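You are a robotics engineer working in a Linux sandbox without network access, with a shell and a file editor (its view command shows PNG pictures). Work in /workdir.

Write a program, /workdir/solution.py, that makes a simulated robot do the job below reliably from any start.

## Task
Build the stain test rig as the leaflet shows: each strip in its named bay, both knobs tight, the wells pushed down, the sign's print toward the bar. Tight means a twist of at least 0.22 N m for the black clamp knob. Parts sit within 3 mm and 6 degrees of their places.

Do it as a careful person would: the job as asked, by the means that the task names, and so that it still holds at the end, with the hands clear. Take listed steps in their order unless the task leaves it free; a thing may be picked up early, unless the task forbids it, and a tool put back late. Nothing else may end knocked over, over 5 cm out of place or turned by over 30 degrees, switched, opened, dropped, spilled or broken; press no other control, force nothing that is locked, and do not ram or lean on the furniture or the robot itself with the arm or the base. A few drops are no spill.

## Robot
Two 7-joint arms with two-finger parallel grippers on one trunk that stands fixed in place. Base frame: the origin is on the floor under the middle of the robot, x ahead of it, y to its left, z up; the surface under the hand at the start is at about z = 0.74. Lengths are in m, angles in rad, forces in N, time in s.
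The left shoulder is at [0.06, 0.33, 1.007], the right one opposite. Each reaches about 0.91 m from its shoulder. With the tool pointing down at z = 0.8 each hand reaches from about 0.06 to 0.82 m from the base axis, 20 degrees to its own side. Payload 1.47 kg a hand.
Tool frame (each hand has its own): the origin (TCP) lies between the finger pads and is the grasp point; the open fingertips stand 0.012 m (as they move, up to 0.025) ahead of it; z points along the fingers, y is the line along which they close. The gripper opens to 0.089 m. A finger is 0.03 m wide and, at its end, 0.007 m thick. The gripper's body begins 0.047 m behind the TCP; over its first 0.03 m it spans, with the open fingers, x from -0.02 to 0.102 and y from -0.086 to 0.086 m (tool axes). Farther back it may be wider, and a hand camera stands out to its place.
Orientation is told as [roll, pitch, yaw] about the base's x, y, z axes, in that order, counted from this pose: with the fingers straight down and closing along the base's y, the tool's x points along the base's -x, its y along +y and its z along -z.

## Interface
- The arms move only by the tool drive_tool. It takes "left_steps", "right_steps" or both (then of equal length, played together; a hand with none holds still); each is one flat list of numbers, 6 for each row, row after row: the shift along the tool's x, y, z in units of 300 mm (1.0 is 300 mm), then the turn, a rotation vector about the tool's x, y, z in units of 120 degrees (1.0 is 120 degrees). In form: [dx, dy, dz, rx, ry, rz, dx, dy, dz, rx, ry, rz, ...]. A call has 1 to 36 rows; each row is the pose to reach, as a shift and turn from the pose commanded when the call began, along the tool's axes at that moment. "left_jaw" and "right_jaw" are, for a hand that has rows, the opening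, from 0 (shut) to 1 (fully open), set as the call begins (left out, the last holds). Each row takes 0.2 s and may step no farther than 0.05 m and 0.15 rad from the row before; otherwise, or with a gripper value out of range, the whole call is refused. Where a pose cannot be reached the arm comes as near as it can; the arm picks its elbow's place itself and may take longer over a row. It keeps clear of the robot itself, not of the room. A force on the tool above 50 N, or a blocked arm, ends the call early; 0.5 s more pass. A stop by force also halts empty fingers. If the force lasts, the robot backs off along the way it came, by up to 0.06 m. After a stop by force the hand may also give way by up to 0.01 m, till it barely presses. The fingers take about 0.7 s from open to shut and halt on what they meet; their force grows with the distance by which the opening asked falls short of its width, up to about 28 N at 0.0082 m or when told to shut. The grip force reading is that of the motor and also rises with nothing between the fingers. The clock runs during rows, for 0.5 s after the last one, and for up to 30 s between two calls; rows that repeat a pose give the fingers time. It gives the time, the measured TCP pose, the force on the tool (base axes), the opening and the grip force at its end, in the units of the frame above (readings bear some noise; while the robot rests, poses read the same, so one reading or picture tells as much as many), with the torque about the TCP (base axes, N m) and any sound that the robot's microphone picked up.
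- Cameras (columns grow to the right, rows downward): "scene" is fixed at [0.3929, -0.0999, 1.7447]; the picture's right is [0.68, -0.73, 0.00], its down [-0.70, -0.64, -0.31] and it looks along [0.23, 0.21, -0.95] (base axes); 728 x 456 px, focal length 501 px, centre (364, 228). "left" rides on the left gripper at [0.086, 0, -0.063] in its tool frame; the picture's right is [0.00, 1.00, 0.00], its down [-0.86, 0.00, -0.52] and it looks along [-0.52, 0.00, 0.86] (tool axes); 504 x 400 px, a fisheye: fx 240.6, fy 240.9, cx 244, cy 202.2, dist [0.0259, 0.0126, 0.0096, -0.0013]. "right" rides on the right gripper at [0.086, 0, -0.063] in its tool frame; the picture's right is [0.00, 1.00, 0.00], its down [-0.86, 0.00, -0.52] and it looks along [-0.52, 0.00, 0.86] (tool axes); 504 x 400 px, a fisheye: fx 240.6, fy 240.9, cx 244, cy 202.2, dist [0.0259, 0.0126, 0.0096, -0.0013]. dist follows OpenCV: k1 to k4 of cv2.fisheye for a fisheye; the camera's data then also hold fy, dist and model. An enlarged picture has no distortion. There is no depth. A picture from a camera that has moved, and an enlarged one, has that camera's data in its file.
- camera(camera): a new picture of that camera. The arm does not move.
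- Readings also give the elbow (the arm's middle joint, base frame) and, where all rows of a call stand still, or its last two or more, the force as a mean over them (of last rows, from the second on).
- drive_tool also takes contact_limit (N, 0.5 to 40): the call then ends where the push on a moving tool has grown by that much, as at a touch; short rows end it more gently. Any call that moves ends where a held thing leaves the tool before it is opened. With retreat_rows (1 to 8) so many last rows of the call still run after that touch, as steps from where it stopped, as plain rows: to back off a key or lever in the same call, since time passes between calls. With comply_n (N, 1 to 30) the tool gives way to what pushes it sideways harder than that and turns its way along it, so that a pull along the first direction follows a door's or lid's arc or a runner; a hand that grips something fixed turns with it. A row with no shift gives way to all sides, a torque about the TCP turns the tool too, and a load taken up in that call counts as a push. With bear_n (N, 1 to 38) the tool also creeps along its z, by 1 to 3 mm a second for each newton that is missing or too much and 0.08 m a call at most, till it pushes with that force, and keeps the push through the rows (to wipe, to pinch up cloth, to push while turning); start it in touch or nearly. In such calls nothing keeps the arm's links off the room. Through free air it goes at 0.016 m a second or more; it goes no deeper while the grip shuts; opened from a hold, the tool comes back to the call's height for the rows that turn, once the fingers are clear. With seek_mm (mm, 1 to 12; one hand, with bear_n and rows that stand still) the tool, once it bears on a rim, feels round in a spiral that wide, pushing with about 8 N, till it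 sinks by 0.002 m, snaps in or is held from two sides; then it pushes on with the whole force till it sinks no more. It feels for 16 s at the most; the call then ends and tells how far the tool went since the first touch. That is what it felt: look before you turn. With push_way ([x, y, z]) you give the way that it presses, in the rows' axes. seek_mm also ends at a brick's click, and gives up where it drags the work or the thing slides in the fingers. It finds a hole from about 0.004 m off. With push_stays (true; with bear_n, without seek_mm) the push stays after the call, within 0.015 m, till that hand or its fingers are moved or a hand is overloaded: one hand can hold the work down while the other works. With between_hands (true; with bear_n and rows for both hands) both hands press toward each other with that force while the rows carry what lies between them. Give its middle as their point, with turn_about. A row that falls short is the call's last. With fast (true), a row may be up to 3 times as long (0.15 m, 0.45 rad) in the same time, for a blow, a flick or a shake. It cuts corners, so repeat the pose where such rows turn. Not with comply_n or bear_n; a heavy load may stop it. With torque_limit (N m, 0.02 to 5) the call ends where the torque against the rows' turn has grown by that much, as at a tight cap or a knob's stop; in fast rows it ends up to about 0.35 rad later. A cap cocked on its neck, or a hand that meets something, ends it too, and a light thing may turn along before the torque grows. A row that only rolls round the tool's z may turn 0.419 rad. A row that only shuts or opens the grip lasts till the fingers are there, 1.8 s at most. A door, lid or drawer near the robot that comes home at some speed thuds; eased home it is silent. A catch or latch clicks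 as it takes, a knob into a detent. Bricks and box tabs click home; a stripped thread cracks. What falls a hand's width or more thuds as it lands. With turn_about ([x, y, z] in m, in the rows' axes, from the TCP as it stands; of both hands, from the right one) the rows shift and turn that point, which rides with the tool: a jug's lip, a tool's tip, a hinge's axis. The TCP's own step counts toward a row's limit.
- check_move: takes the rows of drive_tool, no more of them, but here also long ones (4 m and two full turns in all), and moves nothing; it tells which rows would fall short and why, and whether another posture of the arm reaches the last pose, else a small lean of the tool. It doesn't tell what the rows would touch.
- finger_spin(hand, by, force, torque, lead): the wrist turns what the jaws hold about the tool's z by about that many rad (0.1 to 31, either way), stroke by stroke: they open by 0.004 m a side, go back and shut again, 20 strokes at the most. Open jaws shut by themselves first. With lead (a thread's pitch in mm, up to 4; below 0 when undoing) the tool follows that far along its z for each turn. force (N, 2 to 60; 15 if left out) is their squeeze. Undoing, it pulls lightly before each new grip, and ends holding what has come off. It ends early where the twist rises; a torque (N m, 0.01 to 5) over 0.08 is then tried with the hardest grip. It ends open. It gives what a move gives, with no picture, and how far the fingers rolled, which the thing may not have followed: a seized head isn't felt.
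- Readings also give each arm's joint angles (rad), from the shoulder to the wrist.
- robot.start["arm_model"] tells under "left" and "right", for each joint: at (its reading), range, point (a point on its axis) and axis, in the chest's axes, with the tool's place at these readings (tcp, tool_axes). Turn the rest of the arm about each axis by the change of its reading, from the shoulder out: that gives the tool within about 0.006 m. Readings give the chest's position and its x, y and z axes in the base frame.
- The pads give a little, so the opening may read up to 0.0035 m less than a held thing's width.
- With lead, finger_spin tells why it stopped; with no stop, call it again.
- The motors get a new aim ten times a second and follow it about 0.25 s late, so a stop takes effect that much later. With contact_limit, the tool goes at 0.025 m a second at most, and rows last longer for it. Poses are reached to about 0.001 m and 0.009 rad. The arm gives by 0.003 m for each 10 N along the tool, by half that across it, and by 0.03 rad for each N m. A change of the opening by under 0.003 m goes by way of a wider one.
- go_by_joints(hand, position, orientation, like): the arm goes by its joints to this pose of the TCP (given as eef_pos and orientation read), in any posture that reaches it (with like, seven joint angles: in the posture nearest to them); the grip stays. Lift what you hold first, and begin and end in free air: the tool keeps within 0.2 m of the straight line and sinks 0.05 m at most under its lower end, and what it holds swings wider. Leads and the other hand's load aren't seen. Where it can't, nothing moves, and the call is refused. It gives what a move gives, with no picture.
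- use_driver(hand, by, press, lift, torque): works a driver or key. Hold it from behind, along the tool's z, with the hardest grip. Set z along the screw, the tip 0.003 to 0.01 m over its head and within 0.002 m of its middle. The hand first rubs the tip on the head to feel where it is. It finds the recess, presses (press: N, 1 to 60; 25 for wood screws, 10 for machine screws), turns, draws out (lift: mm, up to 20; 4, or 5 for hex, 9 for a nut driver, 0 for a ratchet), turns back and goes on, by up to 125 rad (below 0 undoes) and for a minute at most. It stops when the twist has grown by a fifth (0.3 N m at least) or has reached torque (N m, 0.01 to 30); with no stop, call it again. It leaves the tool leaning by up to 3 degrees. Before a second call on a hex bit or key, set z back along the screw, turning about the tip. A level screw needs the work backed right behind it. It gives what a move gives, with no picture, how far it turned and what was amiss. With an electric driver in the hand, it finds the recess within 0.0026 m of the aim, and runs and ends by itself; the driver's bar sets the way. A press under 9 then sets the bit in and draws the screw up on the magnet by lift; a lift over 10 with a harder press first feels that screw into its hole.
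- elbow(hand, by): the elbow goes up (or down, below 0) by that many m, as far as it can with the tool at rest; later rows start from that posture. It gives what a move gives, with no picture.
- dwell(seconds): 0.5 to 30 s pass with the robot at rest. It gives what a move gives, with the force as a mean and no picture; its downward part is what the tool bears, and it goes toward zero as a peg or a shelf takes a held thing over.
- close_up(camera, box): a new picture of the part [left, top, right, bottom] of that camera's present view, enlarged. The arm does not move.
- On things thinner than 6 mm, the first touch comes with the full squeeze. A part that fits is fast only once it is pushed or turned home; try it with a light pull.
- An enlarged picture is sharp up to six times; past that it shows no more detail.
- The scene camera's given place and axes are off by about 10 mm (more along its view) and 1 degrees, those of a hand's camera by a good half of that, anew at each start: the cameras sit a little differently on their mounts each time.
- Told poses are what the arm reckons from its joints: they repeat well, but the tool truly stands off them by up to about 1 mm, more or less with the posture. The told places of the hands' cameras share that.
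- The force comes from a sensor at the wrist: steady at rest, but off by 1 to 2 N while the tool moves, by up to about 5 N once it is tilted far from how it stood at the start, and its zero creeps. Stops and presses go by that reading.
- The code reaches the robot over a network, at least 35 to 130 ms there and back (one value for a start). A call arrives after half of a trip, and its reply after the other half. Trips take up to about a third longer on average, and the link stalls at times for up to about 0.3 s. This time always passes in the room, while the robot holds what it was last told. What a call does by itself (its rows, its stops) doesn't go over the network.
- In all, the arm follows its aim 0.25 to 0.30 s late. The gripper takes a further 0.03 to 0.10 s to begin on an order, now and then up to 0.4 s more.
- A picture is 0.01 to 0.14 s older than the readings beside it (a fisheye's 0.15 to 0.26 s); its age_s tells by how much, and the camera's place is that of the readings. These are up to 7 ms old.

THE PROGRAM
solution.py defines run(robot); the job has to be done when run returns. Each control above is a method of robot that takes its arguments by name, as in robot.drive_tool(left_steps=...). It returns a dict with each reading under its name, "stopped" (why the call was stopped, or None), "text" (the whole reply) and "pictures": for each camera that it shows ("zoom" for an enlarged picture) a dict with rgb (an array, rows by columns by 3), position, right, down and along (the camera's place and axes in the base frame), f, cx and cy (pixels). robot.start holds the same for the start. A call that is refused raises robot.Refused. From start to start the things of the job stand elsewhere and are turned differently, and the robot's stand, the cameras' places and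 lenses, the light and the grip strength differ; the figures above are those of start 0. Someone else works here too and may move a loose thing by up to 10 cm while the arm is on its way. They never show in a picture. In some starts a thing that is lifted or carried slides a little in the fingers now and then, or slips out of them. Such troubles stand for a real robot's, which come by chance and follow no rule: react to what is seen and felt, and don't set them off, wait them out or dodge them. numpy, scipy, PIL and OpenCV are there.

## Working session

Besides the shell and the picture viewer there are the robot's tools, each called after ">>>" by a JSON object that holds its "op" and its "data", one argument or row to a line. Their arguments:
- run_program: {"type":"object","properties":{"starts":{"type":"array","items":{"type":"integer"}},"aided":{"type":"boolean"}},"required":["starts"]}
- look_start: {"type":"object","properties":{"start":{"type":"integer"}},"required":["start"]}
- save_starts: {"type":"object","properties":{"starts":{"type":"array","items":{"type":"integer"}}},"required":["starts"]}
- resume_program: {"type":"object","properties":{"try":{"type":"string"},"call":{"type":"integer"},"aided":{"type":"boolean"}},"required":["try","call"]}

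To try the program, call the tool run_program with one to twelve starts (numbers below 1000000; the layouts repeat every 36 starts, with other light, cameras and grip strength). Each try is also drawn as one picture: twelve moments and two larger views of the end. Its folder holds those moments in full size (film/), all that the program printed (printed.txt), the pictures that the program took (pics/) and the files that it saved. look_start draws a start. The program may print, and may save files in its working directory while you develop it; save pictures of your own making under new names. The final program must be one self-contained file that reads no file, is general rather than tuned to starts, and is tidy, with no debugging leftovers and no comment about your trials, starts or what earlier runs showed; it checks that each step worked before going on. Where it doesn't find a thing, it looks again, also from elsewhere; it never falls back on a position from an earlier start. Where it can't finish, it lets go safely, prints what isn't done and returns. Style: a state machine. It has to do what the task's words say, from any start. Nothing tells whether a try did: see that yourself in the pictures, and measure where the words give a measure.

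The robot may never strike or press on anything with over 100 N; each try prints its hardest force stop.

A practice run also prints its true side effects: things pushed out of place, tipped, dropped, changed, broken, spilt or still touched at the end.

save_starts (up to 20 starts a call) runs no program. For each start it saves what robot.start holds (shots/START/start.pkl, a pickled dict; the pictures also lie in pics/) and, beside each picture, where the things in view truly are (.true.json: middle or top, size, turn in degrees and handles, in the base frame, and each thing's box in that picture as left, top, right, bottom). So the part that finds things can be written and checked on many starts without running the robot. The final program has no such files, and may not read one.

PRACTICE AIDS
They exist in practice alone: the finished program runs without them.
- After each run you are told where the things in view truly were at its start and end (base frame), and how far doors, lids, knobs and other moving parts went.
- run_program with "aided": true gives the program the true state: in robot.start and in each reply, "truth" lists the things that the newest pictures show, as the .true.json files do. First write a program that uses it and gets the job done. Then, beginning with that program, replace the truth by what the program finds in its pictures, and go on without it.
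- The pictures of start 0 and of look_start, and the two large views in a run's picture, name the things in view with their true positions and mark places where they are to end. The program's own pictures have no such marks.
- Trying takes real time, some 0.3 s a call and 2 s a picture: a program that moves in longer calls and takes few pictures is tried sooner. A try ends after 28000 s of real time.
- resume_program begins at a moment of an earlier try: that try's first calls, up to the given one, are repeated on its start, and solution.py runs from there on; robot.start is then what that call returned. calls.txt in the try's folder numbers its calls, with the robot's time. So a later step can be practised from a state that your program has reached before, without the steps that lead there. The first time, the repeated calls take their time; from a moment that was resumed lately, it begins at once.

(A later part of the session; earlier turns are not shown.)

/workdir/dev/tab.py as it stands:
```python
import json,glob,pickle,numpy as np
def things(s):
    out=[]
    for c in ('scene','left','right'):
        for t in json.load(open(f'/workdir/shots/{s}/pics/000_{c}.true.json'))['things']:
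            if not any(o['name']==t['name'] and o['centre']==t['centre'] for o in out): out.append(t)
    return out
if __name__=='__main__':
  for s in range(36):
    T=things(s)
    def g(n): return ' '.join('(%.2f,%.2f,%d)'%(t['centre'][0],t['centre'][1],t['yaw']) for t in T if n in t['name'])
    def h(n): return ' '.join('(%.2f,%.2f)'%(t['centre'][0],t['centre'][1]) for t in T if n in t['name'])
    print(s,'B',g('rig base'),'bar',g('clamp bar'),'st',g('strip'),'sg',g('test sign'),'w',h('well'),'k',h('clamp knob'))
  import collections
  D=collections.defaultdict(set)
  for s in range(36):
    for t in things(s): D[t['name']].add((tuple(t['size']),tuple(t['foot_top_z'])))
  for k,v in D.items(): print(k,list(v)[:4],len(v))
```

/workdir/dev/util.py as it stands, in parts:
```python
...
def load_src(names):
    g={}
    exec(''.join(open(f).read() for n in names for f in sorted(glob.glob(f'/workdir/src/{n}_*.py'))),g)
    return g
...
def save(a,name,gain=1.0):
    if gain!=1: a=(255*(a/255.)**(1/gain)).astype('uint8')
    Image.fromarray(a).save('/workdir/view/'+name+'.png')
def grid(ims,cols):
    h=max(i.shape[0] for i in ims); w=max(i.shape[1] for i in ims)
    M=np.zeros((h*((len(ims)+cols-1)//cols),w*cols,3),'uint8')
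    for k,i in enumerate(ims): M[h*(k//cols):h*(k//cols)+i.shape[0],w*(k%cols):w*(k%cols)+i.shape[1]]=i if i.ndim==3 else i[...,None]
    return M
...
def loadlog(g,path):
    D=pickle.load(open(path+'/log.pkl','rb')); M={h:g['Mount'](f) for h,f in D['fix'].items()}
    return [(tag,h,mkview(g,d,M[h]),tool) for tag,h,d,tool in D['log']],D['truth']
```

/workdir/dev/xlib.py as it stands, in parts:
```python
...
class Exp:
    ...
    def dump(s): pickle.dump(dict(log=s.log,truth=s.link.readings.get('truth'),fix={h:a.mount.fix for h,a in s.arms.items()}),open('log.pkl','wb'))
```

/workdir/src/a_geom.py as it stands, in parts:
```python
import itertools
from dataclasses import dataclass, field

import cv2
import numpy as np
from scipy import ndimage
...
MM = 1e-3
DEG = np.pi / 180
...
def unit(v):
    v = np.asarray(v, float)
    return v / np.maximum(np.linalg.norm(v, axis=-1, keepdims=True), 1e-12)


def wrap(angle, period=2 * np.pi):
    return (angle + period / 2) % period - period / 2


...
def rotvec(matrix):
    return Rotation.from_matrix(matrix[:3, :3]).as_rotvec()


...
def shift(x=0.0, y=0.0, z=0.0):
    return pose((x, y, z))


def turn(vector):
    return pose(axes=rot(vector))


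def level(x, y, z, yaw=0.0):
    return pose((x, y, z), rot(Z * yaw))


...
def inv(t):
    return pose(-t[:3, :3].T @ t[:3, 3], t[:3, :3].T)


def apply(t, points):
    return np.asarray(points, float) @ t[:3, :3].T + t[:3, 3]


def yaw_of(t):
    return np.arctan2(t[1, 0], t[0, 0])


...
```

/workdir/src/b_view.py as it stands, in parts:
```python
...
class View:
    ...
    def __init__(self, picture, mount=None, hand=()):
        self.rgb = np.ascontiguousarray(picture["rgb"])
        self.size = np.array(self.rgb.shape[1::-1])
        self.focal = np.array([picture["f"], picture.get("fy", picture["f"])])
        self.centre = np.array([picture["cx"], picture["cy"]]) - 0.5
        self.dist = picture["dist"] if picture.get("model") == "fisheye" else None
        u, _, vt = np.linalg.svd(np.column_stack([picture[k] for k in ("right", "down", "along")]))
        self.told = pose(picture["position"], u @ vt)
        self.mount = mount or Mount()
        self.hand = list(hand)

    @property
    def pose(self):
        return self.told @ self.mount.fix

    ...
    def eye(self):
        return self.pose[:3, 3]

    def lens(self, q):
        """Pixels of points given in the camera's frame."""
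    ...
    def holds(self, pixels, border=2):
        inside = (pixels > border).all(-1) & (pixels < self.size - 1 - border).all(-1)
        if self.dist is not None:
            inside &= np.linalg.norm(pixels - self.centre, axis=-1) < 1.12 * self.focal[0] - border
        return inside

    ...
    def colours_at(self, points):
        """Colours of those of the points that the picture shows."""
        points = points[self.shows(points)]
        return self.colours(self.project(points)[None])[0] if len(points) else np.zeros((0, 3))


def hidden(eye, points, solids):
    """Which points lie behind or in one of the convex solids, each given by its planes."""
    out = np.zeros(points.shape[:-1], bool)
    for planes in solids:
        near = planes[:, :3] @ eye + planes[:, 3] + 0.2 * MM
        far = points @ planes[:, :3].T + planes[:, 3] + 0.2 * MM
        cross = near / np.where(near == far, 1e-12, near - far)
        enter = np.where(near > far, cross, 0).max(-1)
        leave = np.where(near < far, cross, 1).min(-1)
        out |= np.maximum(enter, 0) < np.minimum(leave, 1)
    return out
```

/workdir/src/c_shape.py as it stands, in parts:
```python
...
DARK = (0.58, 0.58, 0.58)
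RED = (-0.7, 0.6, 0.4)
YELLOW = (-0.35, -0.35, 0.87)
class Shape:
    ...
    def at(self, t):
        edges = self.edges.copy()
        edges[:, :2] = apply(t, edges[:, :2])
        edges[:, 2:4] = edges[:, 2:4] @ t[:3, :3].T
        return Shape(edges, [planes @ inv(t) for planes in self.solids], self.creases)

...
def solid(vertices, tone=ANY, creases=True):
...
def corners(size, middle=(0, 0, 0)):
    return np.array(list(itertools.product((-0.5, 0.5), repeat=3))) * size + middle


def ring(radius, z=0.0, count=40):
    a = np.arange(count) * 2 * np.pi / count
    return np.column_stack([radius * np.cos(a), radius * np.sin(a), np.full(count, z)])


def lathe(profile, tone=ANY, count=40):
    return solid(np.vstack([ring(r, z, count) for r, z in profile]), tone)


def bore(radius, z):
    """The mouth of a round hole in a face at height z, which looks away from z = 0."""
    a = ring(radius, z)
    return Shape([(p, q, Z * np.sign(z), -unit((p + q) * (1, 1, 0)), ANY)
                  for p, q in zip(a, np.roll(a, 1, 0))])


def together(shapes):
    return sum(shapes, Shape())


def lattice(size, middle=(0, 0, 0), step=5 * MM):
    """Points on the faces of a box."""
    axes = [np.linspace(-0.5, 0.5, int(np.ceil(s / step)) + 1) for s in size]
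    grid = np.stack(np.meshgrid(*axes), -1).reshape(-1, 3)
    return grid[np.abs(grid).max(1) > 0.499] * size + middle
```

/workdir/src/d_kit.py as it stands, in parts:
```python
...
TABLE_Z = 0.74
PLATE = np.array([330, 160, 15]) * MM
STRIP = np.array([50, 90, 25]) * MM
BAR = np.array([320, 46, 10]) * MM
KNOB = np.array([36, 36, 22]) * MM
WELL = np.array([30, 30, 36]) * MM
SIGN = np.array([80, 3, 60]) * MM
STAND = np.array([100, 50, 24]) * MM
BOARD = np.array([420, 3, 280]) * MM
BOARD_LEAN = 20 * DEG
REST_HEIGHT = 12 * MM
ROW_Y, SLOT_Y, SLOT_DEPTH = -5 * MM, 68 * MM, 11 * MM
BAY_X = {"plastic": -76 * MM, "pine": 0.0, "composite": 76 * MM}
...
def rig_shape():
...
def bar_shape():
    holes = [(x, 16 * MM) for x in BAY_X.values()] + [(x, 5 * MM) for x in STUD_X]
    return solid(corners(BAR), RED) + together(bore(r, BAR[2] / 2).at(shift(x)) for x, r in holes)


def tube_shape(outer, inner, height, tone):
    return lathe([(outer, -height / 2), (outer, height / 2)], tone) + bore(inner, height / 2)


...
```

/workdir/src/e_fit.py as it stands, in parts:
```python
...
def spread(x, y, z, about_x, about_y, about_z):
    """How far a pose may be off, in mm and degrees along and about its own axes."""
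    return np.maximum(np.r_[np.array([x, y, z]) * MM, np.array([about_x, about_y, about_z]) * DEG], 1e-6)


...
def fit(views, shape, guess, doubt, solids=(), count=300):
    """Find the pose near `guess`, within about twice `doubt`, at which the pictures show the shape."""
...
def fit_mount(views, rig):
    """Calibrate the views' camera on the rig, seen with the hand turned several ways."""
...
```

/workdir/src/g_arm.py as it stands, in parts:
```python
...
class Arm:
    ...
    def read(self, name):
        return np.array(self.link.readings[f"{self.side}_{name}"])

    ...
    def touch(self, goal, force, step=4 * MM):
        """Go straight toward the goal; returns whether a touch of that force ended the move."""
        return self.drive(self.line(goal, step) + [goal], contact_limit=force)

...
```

```bash
cd /workdir
cat > dev/m6.py <<'E'
from util import *
from tab import things
g=load_src('abcde'); globals().update({k:v for k,v in g.items() if not k.startswith('__')})
ims=[]
for s in (0,1,3,15):
    log,truth=loadlog(g,f'runs/006_start{s}')
    if s==0: print([(t,h) for t,h,v,_ in log])
    vs=[v for t,h,v,_ in log if t=='survey']
    ims+=[cv2.resize(v.rgb,None,fx=.78,fy=.78,interpolation=cv2.INTER_AREA) for v in vs]
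save(grid(ims,5),'c1')
E
python dev/m6.py
```

```text
[('survey', 'right'), ('survey', 'right'), ('survey', 'right'), ('calib', 'right'), ('calib', 'right'), ('calib', 'right'), ('calib', 'right'), ('calib', 'right'), ('calib', 'right'), (('hover', {'name': 'white stain well', 'centre': [0.482, -0.247, 0.758], 'size': [0.03, 0.03, 0.036], 'yaw': 34.0, 'tilt': 0, 'foot_top_z': [0.74, 0.776]}), 'right'), (('zoom', {'name': 'white stain well', 'centre': [0.482, -0.247, 0.758], 'size': [0.03, 0.03, 0.036], 'yaw': 34.0, 'tilt': 0, 'foot_top_z': [0.74, 0.776]}), 'right'), (('hover', {'name': 'white stain well', 'centre': [0.695, -0.11, 0.758], 'size': [0.03, 0.03, 0.036], 'yaw': -8.0, 'tilt': 0, 'foot_top_z': [0.74, 0.776]}), 'right'), (('zoom', {'name': 'white stain well', 'centre': [0.695, -0.11, 0.758], 'size': [0.03, 0.03, 0.036], 'yaw': -8.0, 'tilt': 0, 'foot_top_z': [0.74, 0.776]}), 'right'), (('hover', {'name': 'white stain well', 'centre': [0.585, -0.117, 0.758], 'size': [0.03, 0.03, 0.036], 'yaw': 66.0, 'tilt': 0, 'foot_top_z': [0.74, 0.776]}), 'right'), (('zoom', {'name': 'white stain well', 'centre': [0.585, -0.117, 0.758], 'size': [0.03, 0.03, 0.036], 'yaw': 66.0, 'tilt': 0, 'foot_top_z': [0.74, 0.776]}), 'right'), (('hover', {'name': 'black clamp knob', 'centre': [0.521, -0.182, 0.751], 'size': [0.036, 0.036, 0.022], 'yaw': -88.0, 'tilt': 0, 'foot_top_z': [0.74, 0.762]}), 'right'), (('zoom', {'name': 'black clamp knob', 'centre': [0.521, -0.182, 0.751], 'size': [0.036, 0.036, 0.022], 'yaw': -88.0, 'tilt': 0, 'foot_top_z': [0.74, 0.762]}), 'right'), (('hover', {'name': 'black clamp knob', 'centre': [0.667, -0.188, 0.751], 'size': [0.036, 0.036, 0.022], 'yaw': -144.0, 'tilt': 0, 'foot_top_z': [0.74, 0.762]}), 'right'), (('zoom', {'name': 'black clamp knob', 'centre':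 [0.667, -0.188, 0.751], 'size': [0.036, 0.036, 0.022], 'yaw': -144.0, 'tilt': 0, 'foot_top_z': [0.74, 0.762]}), 'right'), ('survey', 'left'), ('survey', 'left'), ('calib', 'left'), ('calib', 'left'), ('calib', 'left'), ('calib', 'left'), ('calib', 'left'), ('calib', 'left'), (('hover', {'name': 'plastic test strip', 'centre': [0.515, 0.453, 0.752], 'size': [0.05, 0.09, 0.025], 'yaw': -165.0, 'tilt': 0, 'foot_top_z': [0.74, 0.765]}), 'left'), (('zoom', {'name': 'plastic test strip', 'centre': [0.515, 0.453, 0.752], 'size': [0.05, 0.09, 0.025], 'yaw': -165.0, 'tilt': 0, 'foot_top_z': [0.74, 0.765]}), 'left'), (('hover', {'name': 'pine test strip', 'centre': [0.593, 0.494, 0.752], 'size': [0.05, 0.09, 0.025], 'yaw': 3.0, 'tilt': 0, 'foot_top_z': [0.74, 0.765]}), 'left'), (('zoom', {'name': 'pine test strip', 'centre': [0.593, 0.494, 0.752], 'size': [0.05, 0.09, 0.025], 'yaw': 3.0, 'tilt': 0, 'foot_top_z': [0.74, 0.765]}), 'left'), (('hover', {'name': 'composite test strip', 'centre': [0.807, 0.343, 0.752], 'size': [0.05, 0.09, 0.025], 'yaw': -103.0, 'tilt': 0, 'foot_top_z': [0.74, 0.765]}), 'left'), (('zoom', {'name': 'composite test strip', 'centre': [0.807, 0.343, 0.752], 'size': [0.05, 0.09, 0.025], 'yaw': -103.0, 'tilt': 0, 'foot_top_z': [0.74, 0.765]}), 'left'), (('hover', {'name': 'yellow test sign', 'centre': [0.687, 0.382, 0.782], 'size': [0.08, 0.003, 0.06], 'yaw': -80.0, 'tilt': 2, 'foot_top_z': [0.752, 0.812]}), 'left'), (('zoom', {'name': 'yellow test sign', 'centre': [0.687, 0.382, 0.782], 'size': [0.08, 0.003, 0.06], 'yaw': -80.0, 'tilt': 2, 'foot_top_z': [0.752, 0.812]}), 'left')]
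```

View /workdir/view/c1.png

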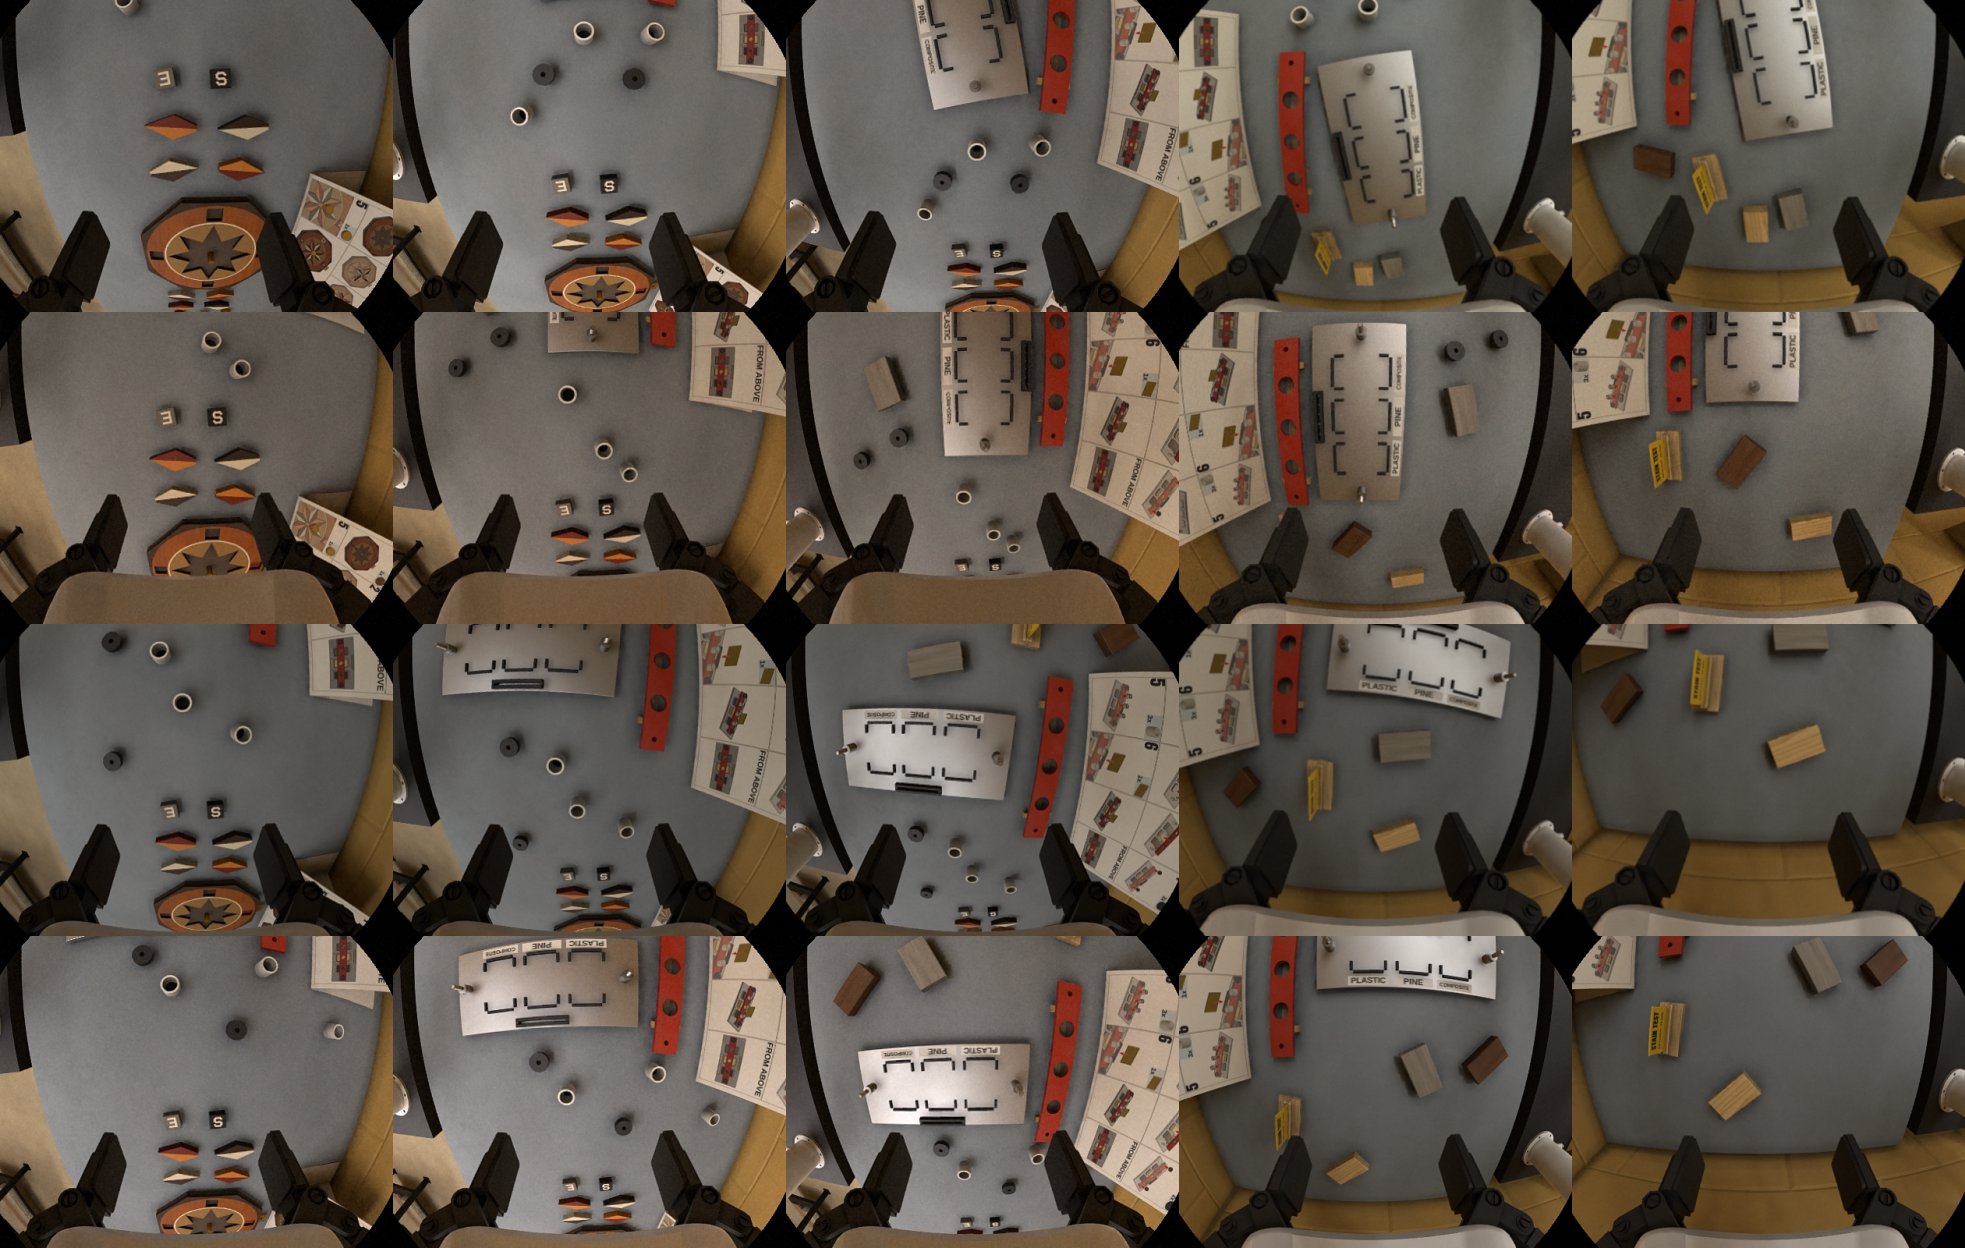

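```bash
cd /workdir && cat > dev/m7.py <<'E'
from util import *
from tab import things
g=load_src('abcde'); globals().update({k:v for k,v in g.items() if not k.startswith('__')})
import collections
out={}
S=collections.defaultdict(list)
for s in (0,1,3,15):
    log,truth=loadlog(g,f'runs/006_start{s}'); T=things(s)
    b=[t for t in T if 'rig base' in t['name']][0]; rig=level(*b['centre'][:2],.755,b['yaw']*DEG)
    for h in ('left','right'):
        vs=[v for t,hh,v,_ in log if t=='calib' and hh==h and v.dist is not None]
        vs[0].mount.fix=pose(); f=fit_mount(vs,rig); print(s,h,round(f.support,2),(f.pose-rig)[:2,3]*1e3,vs[0].mount.fix[:3,3]*1e3,vs[0].focal)
        out[s,h]=vs[0].mount.fix
    for t,h,v,_ in log:
        if v.dist is None: continue
        G=np.stack(np.meshgrid(np.arange(.25,.75,.01),np.arange(-.5,.48,.01),[.74]),-1).reshape(-1,3)
        G=G[np.linalg.norm(G[:,:2]-v.eye[:2],axis=1)<.35]
        L=lambda c:(lambda l:np.stack([l[:,0]-l[:,1],l[:,1]-l[:,2],l[:,1]],1))(np.log(c+4))
        tab=np.median(L(v.colours_at(G)),0)
        for th in T:
            P=level(*th['centre'],th['yaw']*DEG); sz=np.array(th['size'])
            if np.linalg.norm(P[:2,3]-v.eye[:2])>.25: continue
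            n=th['name']
            if 'well' in n: pts=ring(.0135,.018)
            elif 'knob' in n: pts=ring(.011,.011)
            elif 'strip' in n or 'sign' in n: pts=lattice(sz*.7,(0,0,.005))
            elif 'clamp bar' in n: pts=lattice((.28,.0,0),(0,.02,.005)); 
            elif 'rig base' in n: pts=lattice((.2,.0,0),(0,0,-.018))
            else: continue
            c=v.colours_at(apply(P,pts))
            if len(c)>.9*len(pts): S[n].append(np.median(L(c),0)-tab)
            if 'knob' in n or 'well' in n: 
                c=v.colours_at(apply(P,ring(.05,.74-P[2,3])))
                if len(c)>30: S['table'].append(np.median(L(c),0)-tab)
pickle.dump(out,open('dev/fix006.pkl','wb'))
for n,c in S.items():
    c=np.array(c); print('%-22s'%n,len(c),*[np.percentile(c[:,k],[0,10,50,90,100]).round(2) for k in range(3)])
E
python dev/m7.py
```

```text
0 left 0.91 [0.2325 0.0249] [0.4445 1.1222 4.7015] [240.6 240.9]
0 right 0.94 [-0.3693 -0.3152] [ 5.0042 -5.0691 12.0173] [240.6 240.9]
1 left 0.94 [ 0.1709 -0.1712] [-2.4731 -0.1707 -2.3688] [240.6 240.9]
1 right 0.94 [-0.4976 -0.4138] [ -0.252    6.7694 -13.7814] [240.6 240.9]
3 left 0.9 [ 1.3353 -0.719 ] [2.9392 4.9408 3.6401] [240.6 240.9]
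3 right 0.94 [-0.7137 -0.1251] [ 2.2539 -0.912  -1.1105] [240.6 240.9]
15 left 0.92 [-2.1222 -0.6236] [-3.5411 -4.5638 -5.8372] [240.6 240.9]
15 right 0.92 [-1.2586  0.0185] [-1.154   1.7314 -4.197 ] [240.6 240.9]
white stain well       59 [0.01 0.03 0.05 0.06 0.08] [0.02 0.04 0.06 0.09 0.12] [-0.31  0.34  0.52  0.61  0.78]
table                  105 [-0.05 -0.03 -0.01  0.    0.03] [-0.05 -0.03 -0.01  0.01  0.03] [-0.25 -0.09  0.02  0.14  0.2 ]
black clamp knob       48 [0.01 0.02 0.05 0.1  0.13] [-0.03  0.    0.03  0.1   0.17] [-1.19 -1.05 -0.71 -0.4  -0.29]
test rig base          33 [0.   0.   0.06 0.1  0.12] [-0.02 -0.01  0.04  0.11  0.14] [-0.05  0.01  0.21  0.69  0.81]
yellow test sign       13 [0.22 0.23 0.24 0.24 0.25] [0.94 1.01 1.17 1.33 1.38] [-0.01  0.01  0.15  0.22  0.23]
plastic test strip     23 [0.06 0.07 0.09 0.1  0.11] [0.09 0.1  0.13 0.15 0.15] [-0.12 -0.09  0.01  0.1   0.14]
pine test strip        12 [0.21 0.22 0.23 0.24 0.29] [0.4  0.41 0.42 0.45 0.55] [-0.12  0.15  0.26  0.35  0.41]
composite test strip   9 [0.33 0.33 0.38 0.4  0.41] [0.31 0.32 0.44 0.5  0.51] [-0.69 -0.66 -0.61 -0.54 -0.49]
red clamp bar          2 [1.04 1.04 1.04 1.05 1.05] [0.34 0.34 0.34 0.35 0.35] [-0.9  -0.89 -0.87 -0.85 -0.85]
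```

```bash
cd /workdir && cat > dev/m8.py <<'E'
from util import *
from tab import things
g=load_src('abcde'); globals().update({k:v for k,v in g.items() if not k.startswith('__')})
FIX=pickle.load(open('dev/fix006.pkl','rb'))
K=[];S=[];B=[]
for s in (0,1,3,15):
    log,truth=loadlog(g,f'runs/006_start{s}')
    for t,h,v,_ in log:
        v.mount.fix=FIX[s,h]
        if t[0]=='zoom':
            T=level(*t[1]['centre'],t[1]['yaw']*DEG)
            if 'knob' in t[1]['name']: K.append((v,T))
            if 'strip' in t[1]['name']: T[2,3]=.7525; S.append((v,T))
    L=[t for t in things(s) if t['name']=='leaflet' and t['centre'][1]>-.4][0]; print(L)
    B.append(([v for t,h,v,_ in log if t=='survey'],L))
for b in (-11,-7,-6,-5,-4,-3):
    sh=lathe([(.018,b*MM),(.018,.011)],DARK,12)+bore(.0042,.011)
    F=[(fit([v],sh,T,spread(2,2,2,.1,.1,10)),T) for v,T in K]
    print('knob',b,np.round([f.support for f,T in F],2),np.round([(f.pose-T)[2,3]*1e3 for f,T in F],1),np.round([wrap(yaw_of(inv(T)@f.pose),30*DEG)/DEG for f,T in F]))
for d in (0,.3,.6):
    sh=solid(corners(STRIP-d*MM))
    F=[(fit([v],sh,T,spread(2,2,2,.1,.1,2)),T) for v,T in S]
    print('strip',d,np.round([f.support for f,T in F],2),np.round([(f.pose-T)[2,3]*1e3 for f,T in F],1))
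for vs,L in B:
  for hh in (.28,.297):
    sh=solid(corners((.42,.003,hh)),creases=False)
    T=level(*L['centre'][:2],.74,L['yaw']*DEG)@shift(0,-L['size'][1]/2)@turn(-X*20*DEG)@shift(0,0,hh/2)
    f=max((fit(vs,sh,T@turn(X*a*DEG),spread(5,5,3,2,.1,1)) for a in(-5,0,5)),key=lambda f:f.support); d=inv(T)@f.pose
    print('board',hh,round(f.support,2),d[:3,3]*1e3,rotvec(d)/DEG)
log,truth=loadlog(g,'runs/009_start2'); rig=pickle.load(open('dev/state2.pkl','rb'))['rigR']
for r in (15.3,15.5,15.75,16):
    sh=together(bore(r*MM,.005).at(shift(x)) for x in BAY_X.values())
    print('hole',r,[np.round((fit([v],sh,(T:=fit([v],solid(corners(BAR),RED),rig@shift(0,ROW_Y,.03),spread(1,1,1,.2,.2,.5)).pose),spread(2,2,3,.01,.01,.01)).pose-T)[2,3]*1e3,1) for t,h,v,_ in log if t=='bar'])
E
python dev/m8.py
```

```text
Traceback (most recent call last):
  File "/workdir/dev/m8.py", line 14, in <module>
    L=[t for t in things(s) if t['name']=='leaflet' and t['centre'][1]>-.4][0]; print(L)
      ~~~~~~~~~~~~~~~~~~~~~~~~~~~~~~~~~~~~~~~~~~~~~~~~~~~~~~~~~~~~~~~~~~~~~^^^
IndexError: list index out of range
```

```bash
cd /workdir && python - <<'E'
s=open('dev/m8.py').read()
s=s.replace("""    L=[t for t in things(s) if t['name']=='leaflet' and t['centre'][1]>-.4][0]; print(L)
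    B.append(""","""    for L in [t for t in things(s)+truth if t['name']=='leaflet' and t['centre'][1]>-.4][:1]: print(s,L); B.append(""")
open('dev/m8.py','w').write(s)
E
python dev/m8.py
```

```text
0 {'name': 'leaflet', 'centre': [0.935, 0.059, 0.873], 'size': [0.42, 0.193, 0.265], 'yaw': -90.0, 'tilt': 0, 'foot_top_z': [0.74, 1.005]}
1 {'name': 'leaflet', 'centre': [0.897, 0.009, 0.873], 'size': [0.42, 0.193, 0.265], 'yaw': -91.0, 'tilt': 0, 'foot_top_z': [0.74, 1.005]}
3 {'name': 'leaflet', 'centre': [0.901, -0.132, 0.873], 'size': [0.42, 0.193, 0.265], 'yaw': -88.0, 'tilt': 0, 'foot_top_z': [0.74, 1.005], 'box': [215, 13, 420, 190]}
15 {'name': 'leaflet', 'centre': [0.923, -0.105, 0.873], 'size': [0.42, 0.193, 0.265], 'yaw': -93.0, 'tilt': 0, 'foot_top_z': [0.74, 1.005]}
knob -11 [0.81 0.87 0.79 0.85 0.76 0.77 0.89 0.84] [ 0.4  0.6  0.7  0.5  0.8  0.5  0.8 -0. ] [ 0.  0. -0. -0.  0. -0.  1.  1.]
knob -7 [0.84 0.87 0.89 0.85 0.8  0.84 0.92 0.83] [ 0.5  0.6  0.7  0.5  0.8  0.6  0.8 -0.1] [ 0.  0. -0. -0.  0. -0.  1.  1.]
knob -6 [0.81 0.92 0.87 0.88 0.83 0.83 0.9  0.82] [ 0.4  0.6  0.7  0.4  0.8  0.6  0.8 -0. ] [ 0.  0. -0. -0.  0. -0.  1.  1.]
knob -5 [0.77 0.83 0.76 0.8  0.81 0.81 0.82 0.81] [ 0.4  0.7  0.7  0.4  0.8  0.6  0.7 -0.1] [ 0.  1. -0. -0.  0. -0.  1.  1.]
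knob -4 [0.92 0.93 0.89 0.94 0.85 0.89 0.93 0.88] [ 0.3  0.6  0.5  0.3  0.7  0.5  0.6 -0.2] [ 0.  1. -0. -0.  0.  0.  1.  1.]
knob -3 [0.93 0.93 0.89 0.93 0.85 0.89 0.92 0.89] [0.5 0.7 0.7 0.5 0.8 0.6 0.9 0.1] [ 0.  1. -0. -0.  0. -0.  1.  1.]
strip 0 [0.87 0.71 0.59 0.85 0.72 0.87 0.85 0.87 0.73 0.96 0.87 0.99] [-1.7 -1.2 -3.2 -2.2 -0.5 -0.8 -1.4 -0.9  3.  -1.4 -0.9 -1.2]
strip 0.3 [0.88 0.72 0.58 0.9  0.81 0.87 0.82 0.87 0.73 0.96 0.86 1.  ] [-0.7 -0.4 -2.  -1.4  0.2  0.1 -2.8 -0.  -0.9 -0.7  0.1 -0.3]
strip 0.6 [0.89 0.79 0.6  0.96 0.96 0.87 0.86 0.98 0.72 0.95 0.88 1.  ] [ 0.3  0.4 -0.8 -0.6  0.7  1.  -1.7  1.2  1.2  0.  -1.   0.4]
board 0.28 0.77 [-1.0334 13.0714  1.5046] [-3.1096 -0.0409 -0.8568]
board 0.297 0.78 [-0.8544 12.5222  1.4164] [-2.6244 -0.0399 -0.8492]
board 0.28 0.73 [-0.2937 12.0458  0.1106] [-2.7371 -0.0435 -0.763 ]
board 0.297 0.72 [-0.2171 10.1955  0.386 ] [-1.9577 -0.0416 -0.7511]
board 0.28 0.66 [-0.0531  9.205   2.4771] [-3.0639  0.0259  0.6537]
board 0.297 0.67 [-0.1099  9.439   2.2142] [-2.829   0.0237  0.6506]
board 0.28 0.76 [-2.3336  9.7724  2.9556] [-5.1608 -0.0353 -0.1418]
board 0.297 0.76 [-2.3042 10.1472  2.7938] [-4.9017 -0.029  -0.1383]
hole 15.3 [np.float64(1.6), np.float64(2.1)]
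hole 15.5 [np.float64(-0.1), np.float64(0.4)]
hole 15.75 [np.float64(-2.2), np.float64(-1.8)]
hole 16 [np.float64(-4.3), np.float64(-3.9)]
```

```bash
cd /workdir && python - <<'E'
s=open('src/b_view.py').read()
s=s.replace("""        self.hand = list(hand)
""","""        self.hand = list(hand)
        self.likenesses = {}
""")
s=s.replace('''

def hidden(eye''','''
    @cached_property
    def clear(self):
        """For each pixel of a fisheye picture, whether it looks past the hand."""
        angles = np.linspace(0, 1.6, 100)
        radii = self.lens(np.outer(np.sin(angles), X) + np.outer(np.cos(angles), Z))[:, 0] - self.centre[0]
        pixels = np.stack(np.meshgrid(*(np.arange(1.5, n, 4) for n in self.size)), -1)
        out = pixels - self.centre
        angle = np.interp(np.linalg.norm(out, axis=-1), radii, angles)[..., None]
        rays = np.concatenate([unit(out) * np.sin(angle), np.cos(angle)], -1)
        clear = self.holds(pixels, 1) & ~hidden(self.eye, apply(self.pose, 0.3 * rays), self.hand)
        return cv2.resize(clear.astype(np.float32), self.size.tolist(), interpolation=cv2.INTER_NEAREST)

    @cached_property
    def tint(self):
        """The picture's colours, counted from the commonest one on the table."""
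        ground = flat_grid((0.25, self.eye[1] - 0.4), (0.8, self.eye[1] + 0.4), 15 * MM, TABLE_Z)
        seen = tints(self.colours_at(ground.reshape(-1, 3)))
        alike = np.array([resemblance(seen, (t, (0.03, 0.03, 0.2))) for t in seen[::5]])
        table = np.average(seen, 0, alike[np.argmax(alike.sum(1))])
        return (tints(cv2.GaussianBlur(self.rgb.astype(np.float32), (0, 0), 0.7)) - table).astype(np.float32)

    def likeness(self, colour):
        if colour not in self.likenesses:
            self.likenesses[colour] = resemblance(self.tint, colour)
        return self.likenesses[colour]


def tints(rgb):
    """Redness, yellowness and brightness, on a scale on which the light only adds to them."""
    red, green, blue = np.moveaxis(np.log(rgb + 4.0), -1, 0)
    return np.stack([red - green, green - blue, green], -1)


def resemblance(tint, colour):
    """From 0 to 1. A colour is a tint and how far each of its three numbers may vary."""
    return 1 / (1 + (((tint - colour[0]) / colour[1]) ** 2).sum(-1) ** 2 / 4)


def likeness(views, colour, points):
    """How like a colour the points look, as a mean over the views, of which near ones count most."""
    total, weight = 0.0, 0.02
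    for view in views:
        local = apply(inv(view.pose), points).astype(np.float32)
        column, row = np.moveaxis(np.clip(np.rint(view.lens(local)).astype(int), 0, view.size - 1), -1, 0)
        share = view.clear[row, column] * (view.holds(np.stack([column, row], -1), 0))
        share = share / (1 + ((local ** 2).sum(-1) / 0.14) ** 4)
        total, weight = total + share * view.likeness(colour)[row, column], weight + share
    return total / weight


def hidden(eye''')
open('src/b_view.py','w').write(s)
s=open('src/a_geom.py').read()
s=s.replace("from dataclasses import dataclass, field\n","from dataclasses import dataclass, field\nfrom enum import Enum, auto\nfrom functools import cached_property\n")
s+='''def flat_grid(low, high, step, z):
    """Level points, indexed by x and then y."""
    x, y = np.meshgrid(np.arange(low[0], high[0], step), np.arange(low[1], high[1], step), indexing="ij")
    return np.stack([x, y, np.full_like(x, z)], -1)


'''
open('src/a_geom.py','w').write(s)
s=open('src/d_kit.py').read()
s=s.replace("STAND = np.array([100, 50, 24]) * MM\n","").replace("[420, 3, 280]","[420, 3, 290]").replace("BOARD_LEAN = 20 * DEG\n","BOARD_LEAN = 23 * DEG\n")
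s=s.replace("REST_HEIGHT = 12 * MM\n","HOLDER_HEIGHT = 12 * MM         # the bar's rest and the sign's stand\n")
s=s.replace("(x, 16 * MM)","(x, 15.5 * MM)").replace("(x, 5 * MM)","(x, 4.7 * MM)")
s=s[:s.index("def tube_shape")]
s+='''@dataclass(eq=False)
class Kind:
    """What is known of a kind of part."""
    name: str
    size: np.ndarray
    shape: Shape
    colour: tuple
    marks: np.ndarray           # points that have that colour
    rests: list                 # how it can lie on a level face at z = 0; as it is laid out comes first
    twins: list = None          # the turns that leave it as it was
    closings: list = None       # the lines along which the fingers can close on it
    patch: np.ndarray = None    # size of what the pads can touch, counted with x as the first closing
    centre: np.ndarray = field(default_factory=lambda: np.zeros(3))     # middle of that patch
    keep_free: float = 0.0      # the fingers stay this far above its foot
    entry: float = 0.0          # it meets the rig this far above its place

    @cached_property
    def skin(self):
        """Points all over it."""
        points = lattice(self.size, step=12 * MM if self.size.max() > 0.4 else 5 * MM)
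        if self.size[0] == self.size[1]:
            radii = np.maximum(np.linalg.norm(points[:, :2], axis=1, keepdims=True), 1e-9)
            points[:, :2] *= np.minimum(1, self.size[0] / 2 / radii)
        return points


def spins(count):
    return [turn(Z * 2 * np.pi * k / count) for k in range(count)]


def either_way_up(twins):
    return twins + [t @ turn(X * np.pi) for t in twins]


def lying(height, tip=(0, 0, 0)):
    return shift(z=height) @ turn(np.multiply(tip, DEG))


def strip_kind(name, colour):
    rests = [lying(STRIP[2] / 2), lying(STRIP[0] / 2, 90 * Y), lying(STRIP[1] / 2, 90 * X)]
    return Kind(f"{name} strip", STRIP, solid(corners(STRIP - 0.6 * MM)), colour,
                lattice(STRIP - 4 * MM, step=18 * MM), rests, either_way_up(spins(2)), [X, Z], STRIP,
                keep_free=8 * MM, entry=6 * MM)


RIG_SHAPE = rig_shape()
PLATE_SHAPE = solid(corners(PLATE, -Z * PLATE[2] / 2))
TABLE_COLOUR = ((0, 0, -0.1), (0.06, 0.07, 0.3))
STRIPS = {"plastic": strip_kind("plastic", ((0.11, 0.15, -0.15), (0.065, 0.075, 0.5))),
          "pine": strip_kind("pine", ((0.26, 0.47, 0.1), (0.1, 0.17, 0.4))),
          "composite": strip_kind("composite", ((0.4, 0.45, -0.85), (0.16, 0.22, 0.5)))}
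CLAMP_BAR = Kind(
    "clamp bar", BAR, bar_shape(), ((1.0, 0.33, -0.9), (0.42, 0.3, 0.8)),
    np.array([(x, y, 3) for x in np.linspace(-156, 156, 27) for y in (-20, 20)]) * MM,
    [lying(HOLDER_HEIGHT + BAR[2] / 2), lying(BAR[2] / 2), lying(BAR[1] / 2, 90 * X)],
    either_way_up(spins(2)), [Y, Z], BAR, keep_free=2 * MM, entry=26 * MM)
CLAMP_KNOB = Kind(
    "knob", KNOB,
    (lathe([(18 * MM, -3 * MM), (18 * MM, 11 * MM)], DARK, 12) + bore(4.2 * MM, 11 * MM)).at(turn(Z * 15 * DEG)),
    ((0.05, 0.04, -1.0), (0.15, 0.2, 0.5)), np.vstack([ring(15 * MM, z, 12) for z in (0, 9 * MM)]),
    [lying(KNOB[2] / 2), lying(17.4 * MM, 90 * X), lying(KNOB[2] / 2, 180 * X)],
    spins(12), [X], np.array([34.8, 9, 14]) * MM, 4 * MM * Z, keep_free=5 * MM, entry=16 * MM)
STAIN_WELL = Kind(
    "well", WELL,
    lathe([(15 * MM, -18 * MM), (15 * MM, 18 * MM)]) + bore(12 * MM, 18 * MM) + bore(12 * MM, -18 * MM),
    ((0.05, 0.06, 0.58), (0.08, 0.1, 0.3)), ring(13.5 * MM, 17.5 * MM, 20),
    [lying(WELL[2] / 2), lying(WELL[0] / 2, 90 * X)],
    either_way_up(spins(12)), [X], np.array([30, 6, 36]) * MM, keep_free=16 * MM, entry=10 * MM)
TEST_SIGN = Kind(
    "sign", SIGN, solid(corners(SIGN), YELLOW, creases=False), ((0.25, 1.25, 0.0), (0.14, 0.42, 0.7)),
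    lattice((SIGN - 4 * MM) * (1, 0, 1), step=14 * MM),
    [lying(HOLDER_HEIGHT + SIGN[2] / 2), lying(SIGN[1] / 2, -90 * X)],
    spins(1), [Y, X], SIGN, keep_free=28 * MM, entry=SLOT_DEPTH)
LEAFLET = Kind(
    "leaflet", BOARD, solid(corners(BOARD), creases=False), ((0.08, 0.12, 0.3), (0.08, 0.1, 0.3)),
    lattice((0.41, 0, 0.2), -0.04 * Z, 35 * MM), [turn(-X * BOARD_LEAN) @ shift(z=BOARD[2] / 2)])


@dataclass(eq=False)
class Part:
    kind: Kind
    pose: np.ndarray
    built_in: bool = False

    @property
    def solids(self):
        return self.kind.shape.at(self.pose).solids

    @property
    def skin(self):
        return apply(self.pose, self.kind.skin)


'''
open('src/d_kit.py','w').write(s)
E
cat > dev/data.py <<'E'
from util import *
from tab import things
def survey006(g,s):
    FIX=pickle.load(open('/workdir/dev/fix006.pkl','rb'))
    log,truth=loadlog(g,f'/workdir/runs/006_start{s}')
    for t,h,v,_ in log: v.mount.fix=FIX[s,h]; v.likenesses={}
    return [(t,h,v) for t,h,v,_ in log if t in('survey','calib') and v.dist is not None]
E
cat > dev/m9.py <<'E'
from data import *
import time
g=load_src('abcde'); globals().update({k:v for k,v in g.items() if not k.startswith('__')})
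ims=[]
for s in (1,3):
    vs=[v for t,h,v in survey006(g,s) if t=='survey']
    for k,z in ((STRIPS['plastic'],.765),(STRIPS['pine'],.765),(STRIPS['composite'],.765),(CLAMP_BAR,.76),(CLAMP_KNOB,.76),(STAIN_WELL,.776),(TEST_SIGN,.79),(LEAFLET,.76),(None,.752)):
        t=time.time(); G=flat_grid((.2,-.7),(1.04,.75),.003,z); L=likeness(vs,k.colour if k else TABLE_COLOUR,G)
        ims.append((L[::-1,::-1]*255).astype('uint8'))
print(time.time()-t)
save(grid(ims,3),'c1')
E
python dev/m9.py
```

```text
0.11116719245910645
```

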